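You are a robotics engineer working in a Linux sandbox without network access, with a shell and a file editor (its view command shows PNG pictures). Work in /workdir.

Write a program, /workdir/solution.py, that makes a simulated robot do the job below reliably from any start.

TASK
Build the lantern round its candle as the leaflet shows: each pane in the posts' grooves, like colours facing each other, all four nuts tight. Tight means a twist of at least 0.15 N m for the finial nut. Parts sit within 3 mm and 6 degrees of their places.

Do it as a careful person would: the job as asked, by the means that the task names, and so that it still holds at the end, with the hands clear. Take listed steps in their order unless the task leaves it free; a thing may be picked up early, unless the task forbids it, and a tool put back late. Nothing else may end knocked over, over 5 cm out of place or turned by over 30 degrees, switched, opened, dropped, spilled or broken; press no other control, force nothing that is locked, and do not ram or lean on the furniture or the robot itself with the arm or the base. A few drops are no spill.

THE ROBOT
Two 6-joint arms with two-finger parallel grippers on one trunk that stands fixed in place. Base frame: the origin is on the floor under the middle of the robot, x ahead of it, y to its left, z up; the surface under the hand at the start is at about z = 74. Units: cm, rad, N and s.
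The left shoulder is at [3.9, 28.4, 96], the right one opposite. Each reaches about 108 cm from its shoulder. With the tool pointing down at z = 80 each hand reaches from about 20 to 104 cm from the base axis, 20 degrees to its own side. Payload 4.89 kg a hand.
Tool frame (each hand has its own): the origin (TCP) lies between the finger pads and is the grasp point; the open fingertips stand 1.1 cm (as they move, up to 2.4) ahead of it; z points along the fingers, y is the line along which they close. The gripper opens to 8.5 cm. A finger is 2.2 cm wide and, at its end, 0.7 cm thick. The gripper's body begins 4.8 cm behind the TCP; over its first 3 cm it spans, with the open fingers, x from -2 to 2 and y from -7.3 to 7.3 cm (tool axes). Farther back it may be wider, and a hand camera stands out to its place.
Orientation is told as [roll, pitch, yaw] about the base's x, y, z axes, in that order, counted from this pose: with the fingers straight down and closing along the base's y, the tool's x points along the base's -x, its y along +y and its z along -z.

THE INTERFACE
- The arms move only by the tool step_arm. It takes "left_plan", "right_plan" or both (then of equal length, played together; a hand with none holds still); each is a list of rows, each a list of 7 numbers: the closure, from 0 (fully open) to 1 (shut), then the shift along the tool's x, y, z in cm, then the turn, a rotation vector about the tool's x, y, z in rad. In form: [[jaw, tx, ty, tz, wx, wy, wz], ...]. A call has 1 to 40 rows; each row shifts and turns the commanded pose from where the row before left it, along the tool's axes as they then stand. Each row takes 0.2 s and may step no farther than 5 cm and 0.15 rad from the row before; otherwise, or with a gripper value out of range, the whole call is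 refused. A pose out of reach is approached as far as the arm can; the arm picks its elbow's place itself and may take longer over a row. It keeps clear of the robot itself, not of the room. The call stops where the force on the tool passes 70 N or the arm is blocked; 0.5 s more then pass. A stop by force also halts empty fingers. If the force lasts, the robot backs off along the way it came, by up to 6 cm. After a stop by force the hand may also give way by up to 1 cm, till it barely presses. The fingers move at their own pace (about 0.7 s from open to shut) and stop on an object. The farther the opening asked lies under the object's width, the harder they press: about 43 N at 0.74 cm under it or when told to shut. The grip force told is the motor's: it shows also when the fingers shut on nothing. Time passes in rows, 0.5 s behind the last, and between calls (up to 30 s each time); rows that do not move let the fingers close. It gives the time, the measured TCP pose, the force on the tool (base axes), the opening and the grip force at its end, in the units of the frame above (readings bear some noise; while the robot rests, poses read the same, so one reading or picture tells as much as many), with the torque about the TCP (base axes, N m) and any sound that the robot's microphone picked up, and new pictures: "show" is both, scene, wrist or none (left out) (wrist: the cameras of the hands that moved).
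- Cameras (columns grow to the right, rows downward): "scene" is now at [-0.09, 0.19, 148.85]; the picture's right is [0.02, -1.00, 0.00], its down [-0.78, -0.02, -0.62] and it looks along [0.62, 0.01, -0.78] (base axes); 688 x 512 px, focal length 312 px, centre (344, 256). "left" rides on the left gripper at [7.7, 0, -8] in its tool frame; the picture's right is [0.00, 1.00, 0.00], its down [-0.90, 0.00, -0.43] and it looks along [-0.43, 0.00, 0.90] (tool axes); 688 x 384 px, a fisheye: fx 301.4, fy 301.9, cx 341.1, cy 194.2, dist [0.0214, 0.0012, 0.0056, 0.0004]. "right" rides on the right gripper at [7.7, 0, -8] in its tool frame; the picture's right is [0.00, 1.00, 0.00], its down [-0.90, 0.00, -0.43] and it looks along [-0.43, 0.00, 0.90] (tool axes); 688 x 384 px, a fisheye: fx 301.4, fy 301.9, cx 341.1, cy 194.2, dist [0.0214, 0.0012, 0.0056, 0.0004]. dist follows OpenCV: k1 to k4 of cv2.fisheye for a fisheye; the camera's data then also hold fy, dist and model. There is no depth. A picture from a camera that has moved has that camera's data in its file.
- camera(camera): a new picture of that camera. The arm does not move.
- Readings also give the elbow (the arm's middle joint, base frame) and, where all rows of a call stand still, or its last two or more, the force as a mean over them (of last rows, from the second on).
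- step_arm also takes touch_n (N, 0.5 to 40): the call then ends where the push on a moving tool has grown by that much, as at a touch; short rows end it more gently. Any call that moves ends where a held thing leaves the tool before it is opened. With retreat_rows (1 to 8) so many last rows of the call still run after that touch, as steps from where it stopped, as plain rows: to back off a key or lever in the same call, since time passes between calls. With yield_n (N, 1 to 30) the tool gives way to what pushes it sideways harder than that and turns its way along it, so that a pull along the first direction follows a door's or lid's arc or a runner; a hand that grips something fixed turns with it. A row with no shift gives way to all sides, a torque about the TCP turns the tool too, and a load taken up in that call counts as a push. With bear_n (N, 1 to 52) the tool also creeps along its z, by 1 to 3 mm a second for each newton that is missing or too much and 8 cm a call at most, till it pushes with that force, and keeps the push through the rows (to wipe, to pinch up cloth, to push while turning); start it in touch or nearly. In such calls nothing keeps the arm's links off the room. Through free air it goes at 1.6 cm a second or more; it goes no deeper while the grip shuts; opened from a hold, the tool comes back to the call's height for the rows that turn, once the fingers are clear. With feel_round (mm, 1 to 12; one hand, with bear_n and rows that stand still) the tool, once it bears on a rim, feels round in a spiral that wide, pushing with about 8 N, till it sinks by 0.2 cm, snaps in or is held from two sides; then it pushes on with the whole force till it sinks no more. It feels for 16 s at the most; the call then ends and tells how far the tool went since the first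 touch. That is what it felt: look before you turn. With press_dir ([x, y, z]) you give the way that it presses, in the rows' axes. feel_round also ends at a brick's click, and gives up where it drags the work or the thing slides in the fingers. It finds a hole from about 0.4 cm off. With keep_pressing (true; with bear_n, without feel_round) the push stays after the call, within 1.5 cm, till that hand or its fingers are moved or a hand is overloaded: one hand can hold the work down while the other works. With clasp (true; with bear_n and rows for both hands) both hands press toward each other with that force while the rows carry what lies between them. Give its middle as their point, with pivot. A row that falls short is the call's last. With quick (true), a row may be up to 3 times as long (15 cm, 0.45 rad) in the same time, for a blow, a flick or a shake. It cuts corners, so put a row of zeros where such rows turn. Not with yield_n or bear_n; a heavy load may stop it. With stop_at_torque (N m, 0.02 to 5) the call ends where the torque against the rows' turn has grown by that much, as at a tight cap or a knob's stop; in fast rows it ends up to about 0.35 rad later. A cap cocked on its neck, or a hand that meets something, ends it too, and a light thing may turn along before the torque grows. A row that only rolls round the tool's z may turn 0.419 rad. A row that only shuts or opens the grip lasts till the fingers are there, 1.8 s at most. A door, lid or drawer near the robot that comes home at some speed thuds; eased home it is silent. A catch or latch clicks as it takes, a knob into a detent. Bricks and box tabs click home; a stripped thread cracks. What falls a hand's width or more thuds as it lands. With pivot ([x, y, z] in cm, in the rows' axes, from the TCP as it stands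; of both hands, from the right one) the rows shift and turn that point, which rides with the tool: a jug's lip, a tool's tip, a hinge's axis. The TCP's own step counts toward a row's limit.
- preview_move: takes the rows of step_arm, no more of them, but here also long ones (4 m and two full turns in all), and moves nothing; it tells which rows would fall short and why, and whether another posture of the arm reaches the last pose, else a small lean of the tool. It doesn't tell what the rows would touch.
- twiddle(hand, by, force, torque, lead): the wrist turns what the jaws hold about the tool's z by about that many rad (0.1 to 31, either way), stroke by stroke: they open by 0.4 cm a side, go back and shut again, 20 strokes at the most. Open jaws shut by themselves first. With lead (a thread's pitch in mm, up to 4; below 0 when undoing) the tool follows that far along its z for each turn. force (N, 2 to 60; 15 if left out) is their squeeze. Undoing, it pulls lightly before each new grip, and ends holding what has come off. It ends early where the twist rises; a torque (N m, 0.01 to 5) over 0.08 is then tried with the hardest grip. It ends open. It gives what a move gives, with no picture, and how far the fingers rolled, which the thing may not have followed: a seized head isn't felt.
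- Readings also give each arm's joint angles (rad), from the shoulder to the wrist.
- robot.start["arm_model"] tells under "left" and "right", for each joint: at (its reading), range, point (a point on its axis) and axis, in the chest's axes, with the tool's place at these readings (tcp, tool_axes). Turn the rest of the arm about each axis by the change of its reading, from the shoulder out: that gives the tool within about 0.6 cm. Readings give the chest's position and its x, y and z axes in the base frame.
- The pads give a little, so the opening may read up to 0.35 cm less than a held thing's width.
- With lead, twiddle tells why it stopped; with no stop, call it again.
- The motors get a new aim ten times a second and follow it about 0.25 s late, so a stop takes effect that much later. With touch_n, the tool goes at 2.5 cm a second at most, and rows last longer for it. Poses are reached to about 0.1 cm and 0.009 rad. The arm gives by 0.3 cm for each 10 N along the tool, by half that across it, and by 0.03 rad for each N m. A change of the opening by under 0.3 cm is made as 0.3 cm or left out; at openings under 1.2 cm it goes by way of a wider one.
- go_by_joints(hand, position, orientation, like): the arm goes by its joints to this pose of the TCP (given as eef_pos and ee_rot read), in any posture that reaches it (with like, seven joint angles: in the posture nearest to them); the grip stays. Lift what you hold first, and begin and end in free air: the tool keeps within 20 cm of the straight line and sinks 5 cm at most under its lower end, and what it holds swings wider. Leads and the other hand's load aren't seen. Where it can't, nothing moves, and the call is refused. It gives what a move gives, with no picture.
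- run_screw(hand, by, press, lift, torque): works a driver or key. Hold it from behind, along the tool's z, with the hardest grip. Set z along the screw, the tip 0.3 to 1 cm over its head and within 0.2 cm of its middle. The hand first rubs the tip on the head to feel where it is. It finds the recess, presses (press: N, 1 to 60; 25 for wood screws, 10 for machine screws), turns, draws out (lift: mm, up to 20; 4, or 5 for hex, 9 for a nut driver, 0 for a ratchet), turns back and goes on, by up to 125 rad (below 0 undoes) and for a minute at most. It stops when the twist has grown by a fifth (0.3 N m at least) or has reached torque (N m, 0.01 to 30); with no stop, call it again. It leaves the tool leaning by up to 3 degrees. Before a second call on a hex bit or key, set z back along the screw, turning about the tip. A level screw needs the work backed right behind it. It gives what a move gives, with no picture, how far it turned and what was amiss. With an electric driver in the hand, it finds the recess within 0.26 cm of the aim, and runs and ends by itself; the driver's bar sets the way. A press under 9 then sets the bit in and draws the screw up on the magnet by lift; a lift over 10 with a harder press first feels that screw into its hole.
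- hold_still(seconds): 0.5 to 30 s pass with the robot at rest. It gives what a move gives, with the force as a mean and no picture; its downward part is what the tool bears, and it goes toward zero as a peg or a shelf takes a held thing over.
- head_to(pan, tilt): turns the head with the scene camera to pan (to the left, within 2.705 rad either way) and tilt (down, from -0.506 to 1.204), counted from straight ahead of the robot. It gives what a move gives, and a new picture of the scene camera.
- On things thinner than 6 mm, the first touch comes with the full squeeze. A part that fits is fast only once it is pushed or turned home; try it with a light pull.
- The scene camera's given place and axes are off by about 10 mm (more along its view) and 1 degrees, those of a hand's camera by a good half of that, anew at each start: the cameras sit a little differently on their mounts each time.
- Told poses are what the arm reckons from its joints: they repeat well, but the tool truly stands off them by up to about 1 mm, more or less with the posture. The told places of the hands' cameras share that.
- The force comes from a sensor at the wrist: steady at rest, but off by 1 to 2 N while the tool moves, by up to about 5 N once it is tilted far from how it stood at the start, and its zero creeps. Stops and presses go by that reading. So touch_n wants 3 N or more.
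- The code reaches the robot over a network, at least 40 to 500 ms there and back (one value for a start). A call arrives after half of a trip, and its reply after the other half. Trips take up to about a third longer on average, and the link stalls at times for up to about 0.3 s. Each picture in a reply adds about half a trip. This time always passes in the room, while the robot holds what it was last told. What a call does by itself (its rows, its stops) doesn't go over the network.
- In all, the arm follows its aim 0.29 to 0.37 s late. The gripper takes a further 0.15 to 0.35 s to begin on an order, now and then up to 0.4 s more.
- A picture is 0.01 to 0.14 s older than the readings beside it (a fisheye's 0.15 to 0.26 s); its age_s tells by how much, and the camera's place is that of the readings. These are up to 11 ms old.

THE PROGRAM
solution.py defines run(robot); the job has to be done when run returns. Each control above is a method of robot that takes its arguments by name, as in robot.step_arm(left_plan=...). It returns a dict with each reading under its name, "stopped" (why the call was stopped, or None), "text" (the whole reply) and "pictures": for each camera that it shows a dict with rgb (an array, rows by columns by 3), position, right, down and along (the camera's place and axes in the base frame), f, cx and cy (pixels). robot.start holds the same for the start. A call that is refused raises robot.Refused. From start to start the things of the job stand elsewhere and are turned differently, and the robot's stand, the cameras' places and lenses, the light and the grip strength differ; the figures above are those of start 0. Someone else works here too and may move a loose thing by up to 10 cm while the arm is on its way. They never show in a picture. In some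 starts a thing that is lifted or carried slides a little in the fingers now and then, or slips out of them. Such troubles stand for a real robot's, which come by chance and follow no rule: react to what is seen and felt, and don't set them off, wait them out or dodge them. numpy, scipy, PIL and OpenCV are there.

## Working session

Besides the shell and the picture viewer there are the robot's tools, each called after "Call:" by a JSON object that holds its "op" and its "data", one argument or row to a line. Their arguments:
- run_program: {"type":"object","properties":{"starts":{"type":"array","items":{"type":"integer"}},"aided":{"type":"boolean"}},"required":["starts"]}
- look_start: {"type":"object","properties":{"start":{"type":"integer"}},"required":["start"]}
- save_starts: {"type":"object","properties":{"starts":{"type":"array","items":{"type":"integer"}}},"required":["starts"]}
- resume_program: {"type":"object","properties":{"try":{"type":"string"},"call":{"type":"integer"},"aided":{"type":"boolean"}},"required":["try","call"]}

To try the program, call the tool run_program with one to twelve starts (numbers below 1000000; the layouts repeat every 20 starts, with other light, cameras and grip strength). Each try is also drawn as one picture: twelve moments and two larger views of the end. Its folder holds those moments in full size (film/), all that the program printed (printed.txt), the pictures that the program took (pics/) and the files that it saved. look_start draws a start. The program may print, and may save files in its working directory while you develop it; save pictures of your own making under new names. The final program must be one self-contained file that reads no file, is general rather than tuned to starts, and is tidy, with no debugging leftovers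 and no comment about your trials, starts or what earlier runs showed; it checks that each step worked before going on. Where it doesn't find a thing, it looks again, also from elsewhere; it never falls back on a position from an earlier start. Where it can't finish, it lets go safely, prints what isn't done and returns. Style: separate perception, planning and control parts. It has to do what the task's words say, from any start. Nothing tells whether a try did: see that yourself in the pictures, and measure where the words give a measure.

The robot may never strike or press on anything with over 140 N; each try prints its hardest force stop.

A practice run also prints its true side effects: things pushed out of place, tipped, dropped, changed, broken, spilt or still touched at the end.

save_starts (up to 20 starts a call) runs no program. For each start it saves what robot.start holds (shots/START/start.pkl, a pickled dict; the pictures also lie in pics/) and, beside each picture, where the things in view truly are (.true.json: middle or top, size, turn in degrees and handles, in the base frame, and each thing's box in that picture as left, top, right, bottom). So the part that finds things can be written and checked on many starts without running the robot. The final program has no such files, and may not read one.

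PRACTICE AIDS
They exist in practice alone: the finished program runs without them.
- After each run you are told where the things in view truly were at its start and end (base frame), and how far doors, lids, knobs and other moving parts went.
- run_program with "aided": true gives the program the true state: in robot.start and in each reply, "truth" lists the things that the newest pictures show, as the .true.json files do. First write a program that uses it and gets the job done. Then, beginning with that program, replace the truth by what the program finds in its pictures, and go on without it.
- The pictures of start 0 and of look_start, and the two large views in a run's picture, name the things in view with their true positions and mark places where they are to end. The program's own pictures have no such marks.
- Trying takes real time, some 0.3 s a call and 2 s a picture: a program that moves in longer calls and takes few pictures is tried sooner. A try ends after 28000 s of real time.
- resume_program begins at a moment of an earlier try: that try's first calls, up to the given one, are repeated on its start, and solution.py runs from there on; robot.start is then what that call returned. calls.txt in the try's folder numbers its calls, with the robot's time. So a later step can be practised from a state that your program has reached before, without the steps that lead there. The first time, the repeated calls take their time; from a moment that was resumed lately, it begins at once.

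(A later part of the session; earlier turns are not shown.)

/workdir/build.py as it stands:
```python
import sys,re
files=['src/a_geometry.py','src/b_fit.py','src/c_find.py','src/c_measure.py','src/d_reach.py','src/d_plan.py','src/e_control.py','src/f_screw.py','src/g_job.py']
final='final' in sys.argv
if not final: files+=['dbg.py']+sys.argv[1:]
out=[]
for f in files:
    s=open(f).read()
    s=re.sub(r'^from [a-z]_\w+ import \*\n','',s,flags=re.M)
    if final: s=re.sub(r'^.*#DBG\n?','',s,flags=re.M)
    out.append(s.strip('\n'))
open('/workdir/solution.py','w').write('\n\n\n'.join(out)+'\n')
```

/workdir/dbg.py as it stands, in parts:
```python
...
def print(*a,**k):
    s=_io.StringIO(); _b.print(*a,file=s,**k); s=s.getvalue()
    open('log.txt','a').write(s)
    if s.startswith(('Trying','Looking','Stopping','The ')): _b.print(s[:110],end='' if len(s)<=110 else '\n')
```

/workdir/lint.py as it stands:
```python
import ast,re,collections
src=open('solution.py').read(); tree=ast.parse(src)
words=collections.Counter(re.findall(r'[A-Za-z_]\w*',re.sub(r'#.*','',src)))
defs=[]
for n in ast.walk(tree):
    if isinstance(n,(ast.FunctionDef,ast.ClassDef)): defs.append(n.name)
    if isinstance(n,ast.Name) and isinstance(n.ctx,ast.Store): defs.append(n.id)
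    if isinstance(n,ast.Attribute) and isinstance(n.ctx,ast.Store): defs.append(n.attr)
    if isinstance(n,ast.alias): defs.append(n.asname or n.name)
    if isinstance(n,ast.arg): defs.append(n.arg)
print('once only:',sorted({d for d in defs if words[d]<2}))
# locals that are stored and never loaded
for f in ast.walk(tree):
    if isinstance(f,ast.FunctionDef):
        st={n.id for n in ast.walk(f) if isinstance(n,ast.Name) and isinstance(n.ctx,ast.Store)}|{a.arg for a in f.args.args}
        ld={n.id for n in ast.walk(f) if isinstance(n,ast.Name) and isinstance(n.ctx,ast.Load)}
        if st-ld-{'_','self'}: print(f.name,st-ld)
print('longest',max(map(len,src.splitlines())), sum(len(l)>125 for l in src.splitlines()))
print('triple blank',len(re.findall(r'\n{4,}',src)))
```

```bash
cd /workdir && cat src/d_reach.py src/d_plan.py
```

```text
from c_measure import *
# =============================================================================
# Planning: what an arm can reach
# =============================================================================


class Reach:
    """The geometry of one arm, elbow up, taken from the robot's own model of it."""

    WRIST_STOP, TIGHTEST_FOLD, TRUNK_ROOM = 2.95, 27.0, 30.0

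    def __init__(self, start, side):
        model = start["arm_model"][side]
        points, across = np.array(model["point"]), np.array(model["axis"][1])
        spans = np.diff(points, axis=0)
        lengths = np.linalg.norm(spans - np.outer(spans @ across, across), axis=1)
        self.shoulder = points[0] + start["chest position"]
        self.offset = (points[5] - points[0]) @ across
        self.span = lengths[2] + lengths[3]
        self.drop = (model["tcp"] - points[5]) @ np.array(model["tool_axes"][2])
        wrist = model["tcp"] - self.drop * np.array(model["tool_axes"][2])
        self.knuckle = np.linalg.norm(wrist - points[5])

    def posture(self, tool):
        """The arm's heading, its wrist's two joints (base frame) and the last joint's angle."""
        wrist = tool[:3, 3] - self.drop * tool[:3, 2]
        x, y, _ = wrist - self.shoulder
        heading = np.arctan2(y, x) - np.arcsin(self.offset / max(np.hypot(x, y), 20))
        out = np.cross(tool[:3, 2], [-np.sin(heading), np.cos(heading), 0])
        out /= np.linalg.norm(out)
        return heading, wrist, wrist - self.knuckle * out, np.arctan2(-out @ tool[:3, 1], -out @ tool[:3, 0])

    def slack(self, tool):
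        """How many cm farther the arm could stretch; below zero where the pose is too far away."""
        inner = self.posture(tool)[2]
        return self.span - np.sqrt(max(((inner - self.shoulder) ** 2).sum() - self.offset ** 2, 0))

    def allows(self, tool):
        """Whether the wrist keeps off its stop, the shoulder and the trunk."""
        _, outer, inner, roll = self.posture(tool)
        return (abs(roll) < self.WRIST_STOP and np.linalg.norm(inner - self.shoulder) > self.TIGHTEST_FOLD
                and np.hypot(*outer[:2]) > self.TRUNK_ROOM)

    def unwound_yaw(self, tool):
        """The tool's yaw, counted so that the last joint needn't pass its stop."""
        heading, _, _, roll = self.posture(tool)
        return heading + roll + wrapped(yaw_of(tool) - heading - roll)

    def upright_tool(self, position, roll):
        """The tool pointing down at this position, with the last joint at this angle."""
        return tool_pose(position, self.posture(tool_pose(position))[0] + roll)

    def within(self, tool, spare=1.5):
        """The pose, drawn toward the shoulder as far as need be."""
        for _ in range(4):
            lack = spare - self.slack(tool)
            if lack <= 0:
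                break
            heading = self.posture(tool)[0]
            tool = shifted(tool, -1.05 * lack * np.array([np.cos(heading), np.sin(heading), 0]))
        return tool

    def path(self, start, end, stride):
        """Poses from start to end that ease in and out and stay within reach."""
        yaws = [self.unwound_yaw(frame) for frame in (start, end)]
        first, last = (rotation([0, 0, -yaw]) @ frame[:3, :3] for yaw, frame in zip(yaws, (start, end)))
        swing, way = rotation_vector(first.T @ last), end[:3, 3] - start[:3, 3]
        spare = min(1.0, self.slack(start), self.slack(end)) - 0.3
        size = max(np.linalg.norm(way) / stride, (abs(yaws[1] - yaws[0]) + np.linalg.norm(swing)) / 0.14)
        for count in range(int(np.ceil(size + 1e-6)), 400):
            steps = np.array([0.35, 0.7, *np.ones(count - 2), 0.7, 0.35] if count > 2 and stride > 1 else np.ones(count))
            frames = [self.within(pose(start[:3, 3] + part * way,
                                       rotation([0, 0, yaws[0] + part * (yaws[1] - yaws[0])])
                                       @ first @ rotation(part * swing)), spare)
                      for part in np.cumsum(steps) / steps.sum()]
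            if np.linalg.norm(np.diff([frame[:3, 3] for frame in [start, *frames]], axis=0), axis=1).max() < 4.9:
                break
        return frames
from d_reach import *
# =============================================================================
# Planning: the order of work, grips and free ways
# =============================================================================

# The leaflet's steps after the base. Poses count from the base; a post's grooves face its x and y.
SEATS = [
    Thing("candle", pose(BASE_FLOOR * UP)),
    *(Thing("post", upright(at + BASE_FLOOR * UP, (2 + n) * QUARTER)) for n, at in enumerate(corners(ROD_OFFSET))),
    *(Thing("pane", upright(BASE_FLOOR * UP, n * QUARTER) @ pose([0, ROD_OFFSET, 0]), ("violet", "amber")[n % 2])
      for n in (3, 1, 0, 2)),
    Thing("roof", pose((BASE_FLOOR + POST_HEIGHT) * UP)),
    *(Thing("nut", pose(corners(ROD_OFFSET)[n] + (BASE_FLOOR + POST_HEIGHT + ROOF_PLATE) * UP)) for n in (0, 2, 1, 3)),
]


@dataclass(frozen=True)
class Handling:
    contacts: tuple     # heights over the foot at which the pads may bear, the best first
    ahead: float        # how far that is ahead of the TCP
    opening: float      # the opening for closing in
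    width: tuple        # the openings that mean a good hold
    grips: int          # in how many turns the part can be gripped
    turns: int          # in how many turns it fits its seat
    entry: float        # height over the table at which its foot meets the lantern


HANDLING = {
    "candle": Handling((2.7, 4.1), 0.8, 6.5, (3.9, 4.6), 24, 24, RING_TOP),
    "post": Handling((7.9, 9.4), 0.6, 3.6, (1.8, 2.2), 4, 1, ROD_TOP),
    "pane": Handling((9.3,), 0.9, 2.6, (0.15, 0.45), 2, 2, BASE_FLOOR + POST_HEIGHT),
    "roof": Handling((3.1,), 1.3, 5.5, (3.3, 3.8), 8, 4, ROD_TOP),
    "nut": Handling((0.8,), 1.85, 4.2, (2.2, 2.75), 24, 24, ROD_TOP),
}
# The parts that stand by themselves, with contacts and ahead for when they have toppled.
SIDE_GRIPS = {"candle": ((3.3, 2.5), 1.0), "post": ((7.5, 5.5, 9.5, 3.5, 1.5), 2.7), "nut": ((0.7, 1.3), 2.0)}
TILTS, SLANTS = (0.0, 0.2, -0.2, 0.35, -0.35, 0.5, -0.5), (QUARTER / 2, 0.5, 0.2, QUARTER, 1.15, 2.0, 1.5 * QUARTER)
SPARE_REACH, WRIST_RADIUS, MOST_LEAN, NEAREST_SPOT = 0.6, 6.0, 0.9, 41.0


def grip_on(contact, ahead, yaw=0.0, tilt=0.0):
    """The tool's pose in the part's frame."""
    return tool_pose(contact * UP, yaw, tilt) @ pose(-ahead * UP)


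def grips_on(thing, tilts):
    """The grips to try on a thing, in groups from the best on. A tilted tool is held higher, to spare its fingertips."""
    handling = HANDLING[thing.kind]
    yaws = 2 * np.pi * np.arange(handling.grips) / handling.grips
    if thing.toppled:
        contacts, ahead = SIDE_GRIPS[thing.kind]
        return [[grip_on(contact, ahead, yaw, side * slant) for yaw in yaws for side in (1, -1)]
                for slant in SLANTS for contact in contacts]
    return [[grip_on(contact + 0.9 * abs(tilt), handling.ahead, yaw, tilt) for yaw in yaws]
            for tilt in tilts for contact in handling.contacts]


@cache
def hand_skin(opening):
    """Points on the gripper and its camera, in the tool frame."""
    tip, half = fingertip(opening), opening / 2
    solids = [block(2.0, 7.3, 4.5, (0, 0, -9.2)), cylinder(3.9, 8, (0, 0, -17.2)),
              block(1.3, 2.2, 4.6, (-4.3, 0, -12.3)), block(1.75, 2.0, 3.8, (8.05, 0, -11.6))]
    for side in (-1, 1):
        solids += [block(1.1, 0.68, 3.8, (0, side * (half + 0.68), tip - 3.8)),
                   block(1.75, 1.6, tip + 0.9, (0, side * (half + 1.6), -4.7)),
                   block(1.75, 0.7, 1.5, (0, side * (half + 3.9), -4.7))]
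    return np.concatenate([solid.skin(0.9) for solid in solids])


def load_skin(held):
    return np.concatenate([solid.skin(0.9) for solid in held.solids])


def safe_height(things, tool, held=None):
    """The TCP's height at which hand and load pass over everything but the leaflet."""
    tops = [thing.top for thing in things if thing.kind != "leaflet"]
    points = hand_skin(2.0) if held is None else np.concatenate([hand_skin(2.0), load_skin(held)])
    return max(tops) + 1.5 - (points @ tool[2, :3]).min()


def feasible(reach, tool, kind, table):
    """Whether the arm can take this pose, with the pads about level and the hand off the table."""
    return (-tool[2, 2] > np.cos(MOST_LEAN) and abs(tool[2, 1]) < 0.3
            and reach.slack(tool) >= SPARE_REACH and reach.allows(tool)
            and carry_points(tool, hand_skin(HANDLING[kind].width[0]))[:, 2].min() > table + 0.15)


def clearance(reach, tool, held, things):
    """The least room that the hand has on its way between this pose and the safe height."""
    if not feasible(reach, tool, held.kind, table_under(things)):
        return -np.inf
    solids = [solid for thing in things if thing.kind == "leaflet" or gap(thing.pose, tool) < 30 for solid in thing.solids]
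    least, top = 3.0, safe_height(things, tool, held)
    for z in np.linspace(tool[2, 3], top, 2 + int(max(top - tool[2, 3], 0) / 2.5)):
        frame = reach.within(at_height(tool, z), SPARE_REACH)
        points = hand_skin(HANDLING[held.kind].opening)
        if gap(frame, tool) > 0.01:
            if held.kind not in ROUND:
                return -np.inf
            points = np.concatenate([points, load_skin(held)])
        points, wrist = carry_points(frame, points), np.array(reach.posture(frame)[1:3])
        for solid in solids:
            least = min(least, solid.distance(points).min(), solid.distance(wrist).min() - WRIST_RADIUS)
        if least < 0:
            break
    return least


@dataclass
class Transfer:
    """Which hand takes which thing by which grip to which seat; place is the seat's pose in the turn chosen."""
    side: str
    thing: Thing
    grip: np.ndarray
    seat: Thing
    place: np.ndarray


@dataclass
class Planner:
    """Finds transfers among the things as they stand. Each method gives the best one of its kind, or None."""
    hands: dict             # for each side, the arm's reach and its tool's pose
    base: np.ndarray
    things: list
    table_top: np.ndarray   # spots well within the table's edge
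    margin: float = 0.4     # the room that a hand wants when it picks something up

    def others(self, thing):
        return [other for other in self.things if other is not thing]

    def ways_to_pick(self, thing, grips):
        """For each of the grips that a hand can take on the thing: side, grip and cost."""
        for (side, (reach, now)), grip in product(self.hands.items(), grips):
            pick = thing.pose @ grip
            room = clearance(reach, pick, Thing(thing.kind, inverse(grip)), self.others(thing))
            if room >= self.margin:
                effort = (0.04 * abs(pick[1, 3] - reach.shoulder[1])
                          + 0.15 * abs(reach.unwound_yaw(pick) - reach.unwound_yaw(now)))
                yield side, grip, effort + 3 * abs(pick[2, 1]) - min(room, 2.5) - 0.3 * min(reach.slack(pick), 3)

    def transfer(self, thing, seats, tilts=TILTS):
        """Brings the thing to one of the seats, by the best grip and then in their order."""
        turns = HANDLING[thing.kind].turns
        for grips in grips_on(thing, tilts):
            picks = list(self.ways_to_pick(thing, grips))
            for seat in seats:
                options, rooms = [], {}
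                for (side, grip, cost), turn in product(picks, range(turns)):
                    place = seat.pose @ upright([0, 0, 0], 2 * np.pi * turn / turns)
                    reach, tool = self.hands[side][0], self.base @ place @ grip
                    key = side, *np.round(tool[:3, 1:3].ravel(), 1)
                    if key not in rooms:
                        rooms[key] = clearance(reach, tool, Thing(thing.kind, inverse(grip)), self.others(thing))
                    if rooms[key] > 0.1:
                        effort = (0.1 * abs(reach.unwound_yaw(tool) - reach.unwound_yaw(thing.pose @ grip))
                                  + 0.05 * gap(tool @ NOMINAL_MOUNT, self.base) - min(rooms[key], 1.5))
                        options.append((cost + effort, Transfer(side, thing, grip, seat, place)))
                if options:
                    return min(options, key=lambda option: option[0])[1]
        return None

    def assembly(self, thing, seats):
        """Brings the thing to a seat that nothing has fallen on. A nut can only be screwed on with the tool upright."""
        fallen = [solid for other in self.others(thing) if other.toppled for solid in other.solids]
        seats = [seat for seat in seats
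                 if all(solid.distance(load_skin(Thing(seat.kind, self.base @ seat.pose))).min() > 0.3 for solid in fallen)]
        return self.transfer(thing, seats, TILTS[:1] if thing.kind == "nut" else TILTS)

    def open_spots(self, thing, standing=True):
        """Seats for the thing on the table, counted from the base: in the open, and where both hands can reach."""
        shape, spots = SHAPES[thing.kind][0], np.insert(self.table_top[::37], 2, self.base[2, 3], axis=1)
        room = np.min([solid.distance(spots + 0.1 * UP) for other in self.others(thing) for solid in other.solids], 0)
        room = np.minimum(room, np.linalg.norm(spots - self.base[:3, 3], axis=1) - 14) - (not standing) * shape.height / 2
        merit = np.minimum(room, 9) - 0.1 * np.linalg.norm(spots - thing.pose[:3, 3], axis=1)
        handy = [spots[n] for n in np.argsort(-merit) if room[n] > 4 and NEAREST_SPOT < spots[n, 0] < self.base[0, 3]
                 and all(reach.slack(tool_pose(spots[n] + 25 * UP)) > 3 for reach, _ in self.hands.values())][:60:20]
        if standing:
            places = [upright(spot, turn * QUARTER) for spot in handy for turn in range(1 if thing.kind in ROUND else 4)]
        else:
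            places = [lying(spot + (shape.half[0] + shape.radius) * UP, turn * QUARTER) @ pose(-shape.height / 2 * UP)
                      for spot in handy for turn in (1, 3, 0, 2)]
        return [Thing(thing.kind, inverse(self.base) @ place) for place in places]

    def standing_aside(self, thing):
        """Stands the thing in the open."""
        return self.transfer(thing, self.open_spots(thing)) if thing.kind in SIDE_GRIPS else None

    def laying_aside(self, thing):
        """Lays a toppled thing down in the open, in such a way that it can be stood up from there."""
        rest = replace(self, things=self.others(thing))
        seats = [seat for seat in self.open_spots(thing, standing=False)
                 if rest.standing_aside(Thing(thing.kind, self.base @ seat.pose))]
        return self.transfer(thing, seats)

    def aside(self, thing):
        return self.standing_aside(thing) or (self.laying_aside(thing) if thing.toppled else None)

    def making_room(self, thing):
        """Moves a nut away that stands close to the thing."""
        def distance(nut):
            return min(solid.distance(nut.pose[:3, 3]) for solid in thing.solids)

        nuts = sorted((other for other in self.others(thing) if other.kind == "nut"), key=distance)
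        return next(filter(None, (self.aside(nut) for nut in nuts if distance(nut) < 6)), None)

    def next_step(self, parts, seats):
        """Gets one of the parts nearer to one of the seats. Toppled parts go first."""
        toppled, standing = ([part for part in parts if part.toppled == down] for down in (True, False))
        order = ((self.aside, toppled), (partial(self.assembly, seats=seats), standing), (self.aside, standing),
                 (self.making_room, parts))
        return next(filter(None, (plan(thing) for plan, group in order for thing in group)), None)
```

```bash
cd /workdir && python3 build.py final && python3 lint.py; cp solution.py old/final_c.py; grep -c "" solution.py; grep -n "DBG\|open(\|pickle\|print(" solution.py
```

```text
once only: ['run']
longest 124 0
triple blank 0
2090
2012:        print("A post stays a little out of square.")
2058:                print(f"Looking again: {setback}.")
2084:        print("The lantern is built, and its four nuts are tight.")
2086:        print(f"Stopping: {setback}. Not done: {', '.join(job.undone())}.")
2090:        print(f"The hands couldn't be drawn back: {setback}.")
```

Call:
{"op": "run_program", "data": {
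  "starts": [84,85,86,87,88,89,90,91]
}}

```text
start 84: the program ran to its end; ended at 1497 s after 646 calls; force stops 0; side effects: none; picture: runs/038_start84/film.png
truly, at the start (base frame, cm): lantern candle middle [55.6, -33.1, 76.9], turned -29.0 degrees; grooved post middle [67.4, 20.9, 80.9], turned -94.0 degrees; grooved post middle [66.9, 14.3, 80.9], turned -94.0 degrees; grooved post middle [73.9, 20.4, 80.9], turned -94.0 degrees; grooved post middle [73.5, 13.8, 80.9], turned -94.0 degrees; amber pane middle [75.8, -9.6, 80.2], turned 6.0 degrees; violet pane middle [77.0, -21.5, 80.2], turned 6.0 degrees; amber pane middle [76.2, -13.6, 80.2], turned 6.0 degrees; violet pane middle [76.6, -17.5, 80.2], turned 6.0 degrees; lantern roof middle [48.8, 20.9, 76.1], turned -4.0 degrees; finial nut middle [66.6, -12.1, 75.1], turned -30.0 degrees; finial nut middle [54.1, -12.7, 75.1], turned -108.0 degrees; finial nut middle [69.0, -32.4, 75.1], turned -145.0 degrees; finial nut middle [47.8, -13.1, 75.1], turned -46.0 degrees; peg board middle [70.4, 17.3, 75.5], turned -94.0 degrees; lantern base middle [66.0, 2.5, 80.7], turned -90.0 degrees
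truly, at the end (base frame, cm): grooved post middle [60.7, -2.7, 80.7], turned 0.0 degrees; grooved post middle [71.1, -2.7, 80.7], turned 89.0 degrees; grooved post middle [60.8, 7.6, 80.7], turned -90.0 degrees; amber pane middle [60.8, 2.4, 80.6], turned 89.0 degrees; violet pane middle [65.9, -2.7, 80.6], turned 0.0 degrees; lantern roof middle [65.9, 2.5, 88.3], turned 0.0 degrees; finial nut middle [60.8, -2.7, 87.6], turned -108.0 degrees; finial nut middle [60.8, 7.7, 87.6], turned 66.0 degrees; finial nut middle [71.2, 7.6, 87.6], turned -3.0 degrees; finial nut middle [71.2, -2.8, 87.6], turned -6.0 degrees
The lantern is built, and its four nuts are tight.

start 85: the program ran to its end; ended at 1397 s after 621 calls; force stops 0; side effects: none; picture: runs/038_start85/film.png
truly, at the start (base frame, cm): lantern candle middle [60.3, -8.4, 76.9], turned 133.0 degrees; grooved post middle [81.6, 25.6, 80.9], turned -77.0 degrees; grooved post middle [83.0, 19.2, 80.9], turned -77.0 degrees; grooved post middle [88.0, 27.1, 80.9], turned -77.0 degrees; grooved post middle [89.5, 20.7, 80.9], turned -77.0 degrees; amber pane middle [77.5, -18.8, 80.2], turned 29.0 degrees; violet pane middle [83.2, -29.3, 80.2], turned 29.0 degrees; amber pane middle [79.4, -22.3, 80.2], turned 29.0 degrees; violet pane middle [81.3, -25.8, 80.2], turned 29.0 degrees; lantern roof middle [57.1, 20.1, 76.1], turned 68.0 degrees; finial nut middle [71.8, 14.3, 75.1], turned 36.0 degrees; finial nut middle [51.6, -5.4, 75.1], turned -148.0 degrees; finial nut middle [89.0, -4.6, 75.1], turned 45.0 degrees; finial nut middle [66.6, -34.6, 75.1], turned -114.0 degrees; pane rack middle [80.3, -24.0, 75.7], turned -61.0 degrees; lantern base middle [76.0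, -2.5, 80.7], turned -90.0 degrees
truly, at the end (base frame, cm): grooved post middle [81.2, -7.7, 80.7], turned 90.0 degrees; grooved post middle [70.7, -7.6, 80.7], turned 0.0 degrees; grooved post middle [70.8, 2.7, 80.7], turned -90.0 degrees; amber pane middle [70.7, -2.4, 80.6], turned 89.0 degrees; violet pane middle [76.0, -7.7, 80.6], turned 0.0 degrees; lantern roof middle [75.9, -2.4, 88.3], turned 90.0 degrees; finial nut middle [70.7, -7.7, 87.6], turned 118.0 degrees; finial nut middle [81.1, -7.7, 87.6], turned -71.0 degrees; finial nut middle [81.2, 2.7, 87.6], turned -3.0 degrees; finial nut middle [70.8, 2.7, 87.6], turned 28.0 degrees
The lantern is built, and its four nuts are tight.

start 86: the program ran to its end; ended at 1367 s after 651 calls; force stops 0; side effects: none; picture: runs/038_start86/film.png
truly, at the start (base frame, cm): lantern candle middle [58.6, -24.5, 76.9], turned 6.0 degrees; grooved post middle [63.1, 26.4, 80.9], turned -86.0 degrees; grooved post middle [63.5, 19.8, 80.9], turned -86.0 degrees; grooved post middle [69.7, 26.9, 80.9], turned -86.0 degrees; grooved post middle [70.1, 20.3, 80.9], turned -86.0 degrees; amber pane middle [71.7, -15.5, 80.2], turned 26.0 degrees; violet pane middle [76.9, -26.3, 80.2], turned 26.0 degrees; amber pane middle [73.4, -19.1, 80.2], turned 26.0 degrees; violet pane middle [75.1, -22.7, 80.2], turned 26.0 degrees; lantern roof middle [45.2, 5.6, 76.1], turned -57.0 degrees; finial nut middle [57.8, -12.6, 75.1], turned -169.0 degrees; finial nut middle [77.9, -2.5, 75.1], turned -19.0 degrees; finial nut middle [61.3, -30.1, 75.1], turned -8.0 degrees; finial nut middle [42.4, -24.0, 75.1], turned 103.0 degrees; peg board middle [66.6, 23.3, 75.5], turned -86.0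 degrees; lantern base middle [66.0, 2.5, 80.7], turned -90.0 degrees
truly, at the end (base frame, cm): grooved post middle [71.2, -2.8, 80.7], turned 89.0 degrees; grooved post middle [60.7, -2.8, 80.7], turned 1.0 degrees; grooved post middle [60.7, 7.7, 80.7], turned -90.0 degrees; amber pane middle [60.7, 2.5, 80.6], turned 89.0 degrees; violet pane middle [66.0, -2.8, 80.6], turned 0.0 degrees; lantern roof middle [65.9, 2.5, 88.3], turned -91.0 degrees; finial nut middle [60.8, -2.8, 87.6], turned -149.0 degrees; finial nut middle [60.8, 7.6, 87.6], turned -74.0 degrees; finial nut middle [71.2, 7.6, 87.6], turned 138.0 degrees; finial nut middle [71.2, -2.8, 87.6], turned 134.0 degrees
The lantern is built, and its four nuts are tight.

start 87: the program ran to its end; ended at 1414 s after 714 calls; force stops 0; side effects: none; picture: runs/038_start87/film.png
truly, at the start (base frame, cm): lantern candle middle [83.1, -27.1, 76.9], turned -35.0 degrees; grooved post middle [82.1, 40.6, 80.9], turned -96.0 degrees; grooved post middle [81.4, 34.0, 80.9], turned -96.0 degrees; grooved post middle [88.6, 40.0, 80.9], turned -96.0 degrees; grooved post middle [88.0, 33.4, 80.9], turned -96.0 degrees; amber pane middle [81.1, -0.5, 80.2], turned -5.0 degrees; violet pane middle [80.0, -12.4, 80.2], turned -5.0 degrees; amber pane middle [80.7, -4.5, 80.2], turned -5.0 degrees; violet pane middle [80.3, -8.5, 80.2], turned -5.0 degrees; lantern roof middle [60.2, 35.1, 76.1], turned -37.0 degrees; finial nut middle [71.4, -14.2, 75.1], turned 128.0 degrees; finial nut middle [59.6, -23.5, 75.1], turned -97.0 degrees; finial nut middle [65.9, -0.8, 75.1], turned -48.0 degrees; finial nut middle [61.8, -14.9, 75.1], turned -92.0 degrees; pane rack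 middle [80.5, -6.5, 75.7], turned -95.0 degrees; peg board middle [85.0, 37.0, 75.5], turned -96.0 degrees
truly, at the end (base frame, cm): grooved post middle [70.7, 7.3, 80.7], turned 0.0 degrees; grooved post middle [81.1, 7.3, 80.7], turned 90.0 degrees; grooved post middle [81.1, 17.7, 80.7], turned -180.0 degrees; grooved post middle [70.7, 17.7, 80.7], turned -90.0 degrees; amber pane middle [81.1, 12.6, 80.6], turned -90.0 degrees; amber pane middle [70.7, 12.6, 80.6], turned -90.0 degrees; violet pane middle [75.8, 7.3, 80.6], turned 0.0 degrees; lantern roof middle [75.9, 12.5, 88.3], turned 0.0 degrees; finial nut middle [81.1, 17.7, 87.6], turned -140.0 degrees; finial nut middle [81.1, 7.3, 87.6], turned -48.0 degrees; finial nut middle [70.7, 7.3, 87.6], turned 129.0 degrees; finial nut middle [70.7, 17.7, 87.6], turned -11.0 degrees
The lantern is built, and its four nuts are tight.

start 88: the program ran to its end; ended at 1330 s after 633 calls; force stops 0; side effects: none; picture: runs/038_start88/film.png
truly, at the start (base frame, cm): lantern candle middle [52.4, 20.4, 76.9], turned 44.0 degrees; grooved post middle [68.7, 35.7, 80.9], turned -81.0 degrees; grooved post middle [69.8, 29.2, 80.9], turned -81.0 degrees; grooved post middle [75.2, 36.8, 80.9], turned -81.0 degrees; grooved post middle [76.3, 30.3, 80.9], turned -81.0 degrees; amber pane middle [77.8, -7.0, 80.2], turned -35.0 degrees; violet pane middle [71.0, -16.9, 80.2], turned -35.0 degrees; amber pane middle [75.5, -10.3, 80.2], turned -35.0 degrees; violet pane middle [73.3, -13.6, 80.2], turned -35.0 degrees; lantern roof middle [44.8, 33.1, 76.1], turned -167.0 degrees; finial nut middle [44.7, 10.2, 75.1], turned 26.0 degrees; finial nut middle [57.1, -8.7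, 75.1], turned -92.0 degrees; finial nut middle [48.3, -3.2, 75.1], turned -85.0 degrees; finial nut middle [47.5, -17.8, 75.1], turned 165.0 degrees; peg board middle [72.5, 33.0, 75.5], turned -81.0 degrees; pane rack middle [74.4, -12.0, 75.7], turned -125.0 degrees
truly, at the end (base frame, cm): grooved post middle [71.2, 2.3, 80.7], turned 90.0 degrees; grooved post middle [60.8, 2.3, 80.7], turned 0.0 degrees; grooved post middle [60.8, 12.7, 80.7], turned -90.0 degrees; grooved post middle [71.2, 12.6, 80.7], turned 180.0 degrees; amber pane middle [71.2, 7.4, 80.6], turned -90.0 degrees; violet pane middle [66.0, 2.2, 80.6], turned 0.0 degrees; amber pane middle [60.8, 7.5, 80.6], turned -90.0 degrees; lantern roof middle [66.0, 7.5, 88.3], turned -180.0 degrees; finial nut middle [71.2, 2.3, 87.6], turned 114.0 degrees; finial nut middle [71.2, 12.7, 87.6], turned 32.0 degrees; finial nut middle [60.8, 2.3, 87.6], turned -38.0 degrees; finial nut middle [60.8, 12.7, 87.6], turned -124.0 degrees; peg board middle [72.5, 33.0, 75.5], turned -81.0 degrees
The lantern is built, and its four nuts are tight.

start 89: the program ran to its end; ended at 1565 s after 638 calls; force stops 0; side effects: none; picture: runs/038_start89/film.png
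truly, at the start (base frame, cm): lantern candle middle [45.1, -14.7, 76.9], turned 44.0 degrees; grooved post middle [66.2, 20.8, 80.9], turned -81.0 degrees; grooved post middle [67.2, 14.3, 80.9], turned -81.0 degrees; grooved post middle [72.7, 21.9, 80.9], turned -81.0 degrees; grooved post middle [73.7, 15.4, 80.9], turned -81.0 degrees; amber pane middle [73.5, -8.7, 80.2], turned -6.0 degrees; violet pane middle [72.2, -20.6, 80.2], turned -6.0 degrees; amber pane middle [73.0, -12.7, 80.2], turned -6.0 degrees; violet pane middle [72.6, -16.7, 80.2], turned -6.0 degrees; lantern roof middle [54.6, 20.4, 76.1], turned 92.0 degrees; finial nut middle [85.1, 2.2, 75.1], turned -162.0 degrees; finial nut middle [62.2, -17.5, 75.1], turned -54.0 degrees; finial nut middle [60.6, -8.6, 75.1], turned -66.0 degrees; finial nut middle [73.9, -31.9, 75.1], turned -115.0 degrees; peg board middle [70.0, 18.1, 75.5], turned -81.0 degrees; lantern base middle [71.0, 2.5, 80.7], turned -90.0 degrees
truly, at the end (base frame, cm): grooved post middle [76.2, -2.8, 80.7], turned 90.0 degrees; grooved post middle [65.7, -2.7, 80.7], turned -1.0 degrees; grooved post middle [65.9, 7.7, 80.7], turned -90.0 degrees; grooved post middle [76.3, 7.6, 80.7], turned 179.0 degrees; amber pane middle [76.2, 2.4, 80.6], turned -90.0 degrees; violet pane middle [70.9, -2.7, 80.6], turned -1.0 degrees; amber pane middle [65.9, 2.6, 80.6], turned -91.0 degrees; lantern roof middle [71.0, 2.4, 88.3], turned 89.0 degrees; finial nut middle [76.2, 7.6, 87.6], turned 88.0 degrees; finial nut middle [65.8, 7.7, 87.6], turned -77.0 degrees; finial nut middle [76.2, -2.8, 87.6], turned 69.0 degrees; finial nut middle [65.8, -2.7, 87.6], turned 36.0 degrees
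The lantern is built, and its four nuts are tight.

start 90: the program ran to its end; ended at 1257 s after 641 calls; force stops 0; side effects: ln rack tipped; picture: runs/038_start90/film.png
truly, at the start (base frame, cm): lantern candle middle [55.5, -22.5, 76.9], turned 149.0 degrees; grooved post middle [70.0, 16.0, 80.9], turned -82.0 degrees; grooved post middle [70.9, 9.4, 80.9], turned -82.0 degrees; grooved post middle [76.5, 16.9, 80.9], turned -82.0 degrees; grooved post middle [77.5, 10.4, 80.9], turned -82.0 degrees; amber pane middle [70.9, -16.0, 80.2], turned -24.0 degrees; violet pane middle [66.0, -27.0, 80.2], turned -24.0 degrees; amber pane middle [69.3, -19.7, 80.2], turned -24.0 degrees; violet pane middle [67.6, -23.3, 80.2], turned -24.0 degrees; lantern roof middle [57.9, 17.2, 76.1], turned -95.0 degrees; finial nut middle [79.6, -19.2, 75.1], turned 22.0 degrees; finial nut middle [70.4, -38.0, 75.1], turned 163.0 degrees; finial nut middle [52.5, -0.4, 75.1], turned 13.0 degrees; finial nut middle [64.7, -34.2, 75.1], turned 140.0 degrees; pane rack middle [68.4, -21.5, 75.7], turned -114.0 degrees; peg board middle [73.7, 13.2, 75.5], turned -82.0 degrees
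truly, at the end (base frame, cm): lantern candle middle [66.1, -2.6, 78.1], turned 120.0 degrees; grooved post middle [71.2, -7.7, 80.7], turned 87.0 degrees; grooved post middle [60.9, -7.8, 80.7], turned -1.0 degrees; grooved post middle [60.7, 2.7, 80.7], turned -90.0 degrees; grooved post middle [71.2, 2.7, 80.7], turned 180.0 degrees; amber pane middle [71.2, -2.5, 80.6], turned -90.0 degrees; violet pane middle [53.5, 0.0, 78.5], turned 32.0 degrees; amber pane middle [71.5, -15.5, 74.7], turned -12.0 degrees; violet pane middle [56.2, 3.5, 79.1], turned 120.0 degrees; lantern roof middle [57.9, 17.2, 76.1], turned -95.0 degrees; finial nut middle [79.6, -19.2, 75.1], turned 22.0 degrees; finial nut middle [70.4, -38.0, 75.1], turned 163.0 degrees; finial nut middle [52.1, -0.6, 75.1], turned 9.0 degrees; finial nut middle [64.7, -34.2, 75.1], turned 140.0 degrees
Looking again: the amber pane doesn't go in.
Looking again: no amber pane is to be seen.
Looking again: no amber pane is to be seen.
Looking again: no amber pane is to be seen.
Looking again: no amber pane is to be seen.
Looking again: no amber pane is to be seen.
Looking again: no amber pane is to be seen.
Stopping: no amber pane is to be seen. Not done: amber pane, violet pane, violet pane, roof, nut, nut, nut, nut.

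start 91: the program ran to its end; ended at 1426 s after 644 calls; force stops 0; side effects: none; picture: runs/038_start91/film.png
truly, at the start (base frame, cm): lantern candle middle [60.8, -32.4, 76.9], turned 112.0 degrees; grooved post middle [70.3, 22.1, 80.9], turned -105.0 degrees; grooved post middle [68.6, 15.7, 80.9], turned -105.0 degrees; grooved post middle [76.7, 20.4, 80.9], turned -105.0 degrees; grooved post middle [75.0, 14.0, 80.9], turned -105.0 degrees; amber pane middle [74.3, -16.2, 80.2], turned 6.0 degrees; violet pane middle [75.7, -28.2, 80.2], turned 6.0 degrees; amber pane middle [74.8, -20.2, 80.2], turned 6.0 degrees; violet pane middle [75.2, -24.2, 80.2], turned 6.0 degrees; lantern roof middle [45.6, 14.6, 76.1], turned 110.0 degrees; finial nut middle [62.4, -17.0, 75.1], turned 174.0 degrees; finial nut middle [85.6, -31.5, 75.1], turned 62.0 degrees; finial nut middle [79.0, -5.9, 75.1], turned 108.0 degrees; finial nut middle [52.1, -3.3, 75.1], turned 173.0 degrees; pane rack middle [75.0, -22.2, 75.7], turned -84.0 degrees; peg board middle [72.6, 18.1, 75.5], turned -105.0 degrees
truly, at the end (base frame, cm): grooved post middle [60.9, -7.8, 80.7], turned 0.0 degrees; grooved post middle [71.2, -7.7, 80.7], turned 90.0 degrees; grooved post middle [60.7, 2.7, 80.7], turned -90.0 degrees; amber pane middle [60.8, -2.7, 80.6], turned 91.0 degrees; violet pane middle [66.1, -7.7, 80.6], turned 0.0 degrees; lantern roof middle [66.0, -2.5, 88.3], turned 90.0 degrees; finial nut middle [60.8, 2.6, 87.6], turned -108.0 degrees; finial nut middle [71.2, 2.7, 87.6], turned 158.0 degrees; finial nut middle [60.8, -7.8, 87.6], turned 69.0 degrees; finial nut middle [71.2, -7.7, 87.6], turned -79.0 degrees
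The lantern is built, and its four nuts are tight.
```

View /workdir/runs/038_start90/film.png

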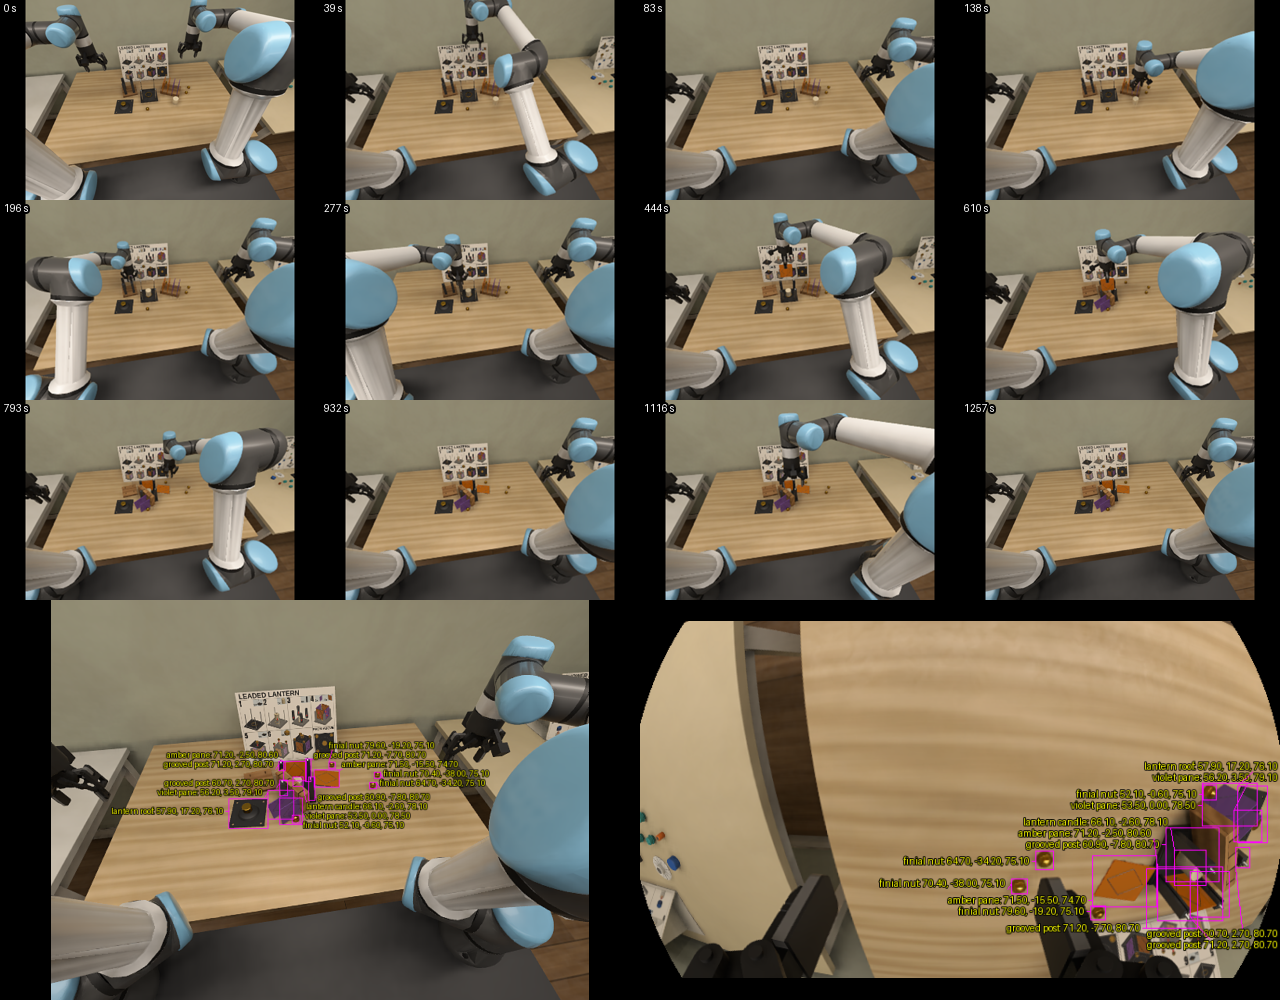

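```bash
cd /workdir && ls runs/038_start90 runs/038_start90/pics | head -40; ls runs/038_start90/pics | wc -l; head -c 1500 runs/038_start90/calls.txt; echo; grep -n "camera" runs/038_start90/calls.txt | sed -n 24,70p | cut -c1-120; cat rp.py
```

```text
runs/038_start90:
calls.txt
film
film.png
pics
printed.txt
solution.py

runs/038_start90/pics:
000_left.json
000_left.png
000_right.json
000_right.png
000_scene.json
000_scene.png
005_left.json
005_left.png
007_left.json
007_left.png
010_left.json
010_left.png
012_left.json
012_left.png
015_left.json
015_left.png
017_left.json
017_left.png
022_right.json
022_right.png
025_right.json
025_right.png
027_right.json
027_right.png
030_right.json
030_right.png
032_right.json
032_right.png
035_right.json
035_right.png
038_right.json
292
1 1.7 s step_arm
2 4.9 s step_arm
3 7.4 s step_arm
4 7.5 s camera
5 10.4 s step_arm
6 10.5 s camera
7 13.4 s step_arm
8 13.6 s camera
9 16.4 s step_arm
10 16.6 s camera
11 19.3 s step_arm
12 19.5 s camera
13 22.1 s step_arm
14 22.3 s camera
15 23.4 s step_arm
16 27.2 s step_arm
17 29.9 s step_arm
18 30.0 s camera
19 32.9 s step_arm
20 33.0 s camera
21 35.9 s step_arm
22 36.0 s camera
23 38.9 s step_arm
24 39.1 s camera
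25 41.8 s step_arm
26 41.9 s camera
27 44.6 s step_arm
28 44.8 s camera
29 54.6 s step_arm
30 54.7 s camera
31 59.6 s step_arm
32 59.7 s camera
33 63.2 s step_arm
34 63.3 s camera
35 70.0 s step_arm
36 70.2 s camera
37 73.2 s step_arm
38 73.4 s camera
39 78.3 s step_arm
40 78.4 s camera
41 83.3 s step_arm
42 84.8 s step_arm
43 89.4 s step_arm
44 89.5 s camera
45 94.4 s step_arm
46 94.5 s camera
47 98.0 s step_arm
48 98.2 s camera
49 104.9 s step_arm
50 105.0 s camera
51 108.1 s step_arm
52 108.3 s camera
53 113.2 s step_arm
54 113.3 s camera
55 129.8 s step_arm
56 134.4 s step_arm
57 137.7 s step_arm
58 139.1 s step_arm
59 139.2 s camera
60 141.9 s step_arm
61 143.8 s step_arm
62 143.9 s camera
63 145.4 s step_arm
64 149.2 s step_arm
65 151.6 s step_arm
66 153.8 s step_arm
67 158.8 s step_arm
68 158.9 s camera
69 162.0 s step_arm
70 163.5 s step_arm
71 166.1 s step_arm
72 167.5 s step_arm
73 170.1 s step_arm
74 170.3 s camera
75 174.3 s step_arm
76 178.7 s step_arm
77 183.1 s step_arm
78 184.6 s step_arm
79 184.7 s camera
80 186.2 s step_arm
81 190.2 s step_arm
54:54 113.3 s camera
59:59 139.2 s camera
62:62 143.9 s camera
68:68 158.9 s camera
74:74 170.3 s camera
79:79 184.7 s camera
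82:82 190.3 s camera
90:90 211.4 s camera
103:103 238.2 s camera
107:107 245.7 s camera
110:110 248.6 s camera
116:116 262.0 s camera
129:129 289.0 s camera
132:132 295.3 s camera
135:135 298.4 s camera
141:141 312.9 s camera
154:154 340.3 s camera
158:158 347.9 s camera
161:161 353.7 s camera
167:167 370.3 s camera
178:178 394.7 s camera
183:183 407.5 s camera
186:186 413.0 s camera
188:188 418.1 s camera
190:190 423.1 s camera
193:193 430.8 s camera
199:199 444.6 s camera
207:207 464.2 s camera
210:210 469.4 s camera
212:212 473.6 s camera
214:214 478.6 s camera
216:216 483.6 s camera
220:220 492.6 s camera
226:226 506.2 s camera
229:229 510.4 s camera
394:394 770.1 s camera
408:408 803.1 s camera
411:411 807.6 s camera
413:413 810.4 s camera
415:415 813.4 s camera
417:417 816.0 s camera
419:419 818.9 s camera
423:423 827.0 s camera
426:426 831.4 s camera
428:428 834.2 s camera
430:430 837.3 s camera
432:432 839.9 s camera
# views from the pictures of a final-build run
import sys,glob,json,pickle
sys.path.insert(0,'/workdir/src')
from ov import *
from g_job import *
def pics(d): return sorted(f[:-4] for f in glob.glob(f'runs/{d}/pics/*.png') if '/000_' not in f)
def pv(f,mount=NOMINAL_MOUNT,opening=8.5,wood=None):
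    j=json.load(open(f+'.json')); j['rgb']=cv2.imread(f+'.png')[...,::-1].copy()
    v=View(j,np.zeros(3),NOMINAL_MOUNT,opening)
    v.tool[:3,3]=np.array(j['position'])-v.tool[:3,:3]@NOMINAL_MOUNT[:3,3]; v.camera=v.tool@mount; v.wood=wood
    v.side=f.split('_')[-1]; v.n=int(f.split('/')[-1][:3]); return v
def bearings(d,table=74.):
    F=pics(d); V=[pv(f) for f in F[:24]]; sv={'left':V[:6],'right':V[6:12]}; wood={}
    for s in sv:
        wood[s]=wood_tint(sv[s],table)
        for v in sv[s]: v.wood=wood[s]
    base=Finder(Evidence(V[:12],table)).base(); mounts={}; bases={}
    for s,c in (('right',V[12:18]),('left',V[18:24])):
        fit,mounts[s]=calibrate(c+sv[s],base); bases[s]=fit.pose; print(s,fit.share(),P(fit.pose),fit.mount_step)
    return F,mounts,wood,bases
```

```bash
cd /workdir && ls runs/038_start90/pics/*.png | sed -n 55,66p; sed -n 215,245p runs/038_start90/calls.txt; cat vw.py; python3 - <<'E'
import cv2,glob,numpy as np
F=sorted(glob.glob('runs/038_start90/pics/*.png'))
F=[f for f in F if 208<=int(f.split('/')[-1][:3])<=400]
print(F)
ims=[cv2.imread(f) for f in F[-6:]]
cv2.imwrite('v/a.png',np.vstack([np.hstack(ims[i:i+2]) for i in (0,2,4)]))
E
```

```text
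runs/038_start90/pics/249_right.png
runs/038_start90/pics/251_right.png
runs/038_start90/pics/253_right.png
runs/038_start90/pics/255_right.png
runs/038_start90/pics/259_right.png
runs/038_start90/pics/266_right.png
runs/038_start90/pics/269_right.png
runs/038_start90/pics/442_right.png
runs/038_start90/pics/457_left.png
runs/038_start90/pics/460_left.png
runs/038_start90/pics/462_left.png
runs/038_start90/pics/464_left.png
215 483.5 s step_arm
216 483.6 s camera
217 484.9 s step_arm
218 491.0 s step_arm
219 492.4 s step_arm
220 492.6 s camera
221 494.2 s step_arm
222 497.4 s step_arm
223 499.0 s step_arm
224 501.2 s step_arm
225 506.1 s step_arm
226 506.2 s camera
227 508.5 s step_arm
228 510.3 s step_arm
229 510.4 s camera
230 513.6 s step_arm
231 515.0 s step_arm
232 516.5 s step_arm
233 517.9 s step_arm
234 519.3 s step_arm
235 522.0 s step_arm
236 523.4 s step_arm
237 524.8 s step_arm
238 526.3 s step_arm
239 527.7 s step_arm
240 529.4 s step_arm
241 530.9 s step_arm
242 532.3 s step_arm
243 533.7 s step_arm
244 536.3 s step_arm
245 537.8 s step_arm
import pickle,cv2,numpy as np
def load(r): 
    import glob
    return pickle.load(open(glob.glob(f'/workdir/runs/{r:03d}_*/shots.pkl')[0],'rb'))
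def z(im,x0,y0,w,h,f,g=.6):
    a=im[y0:y0+h,x0:x0+w,::-1]
    a=(255*(a/255.)**g).astype(np.uint8)
    return cv2.resize(a,None,fx=f,fy=f,interpolation=cv2.INTER_CUBIC)
def grid(ims,n,name='a'):
    ims=list(ims)
    H=max(i.shape[0] for i in ims);W=max(i.shape[1] for i in ims)
    ims=[cv2.copyMakeBorder(i,0,H-i.shape[0],0,W-i.shape[1],0) for i in ims]
    while len(ims)%n: ims.append(np.zeros_like(ims[0]))
    cv2.imwrite(f'/workdir/v/{name}.png',np.vstack([np.hstack(ims[i:i+n]) for i in range(0,len(ims),n)]))
['runs/038_start90/pics/214_left.png', 'runs/038_start90/pics/219_right.png', 'runs/038_start90/pics/222_right.png', 'runs/038_start90/pics/225_right.png', 'runs/038_start90/pics/227_right.png', 'runs/038_start90/pics/230_right.png', 'runs/038_start90/pics/237_right.png', 'runs/038_start90/pics/245_right.png', 'runs/038_start90/pics/249_right.png', 'runs/038_start90/pics/251_right.png', 'runs/038_start90/pics/253_right.png', 'runs/038_start90/pics/255_right.png', 'runs/038_start90/pics/259_right.png', 'runs/038_start90/pics/266_right.png', 'runs/038_start90/pics/269_right.png']
```

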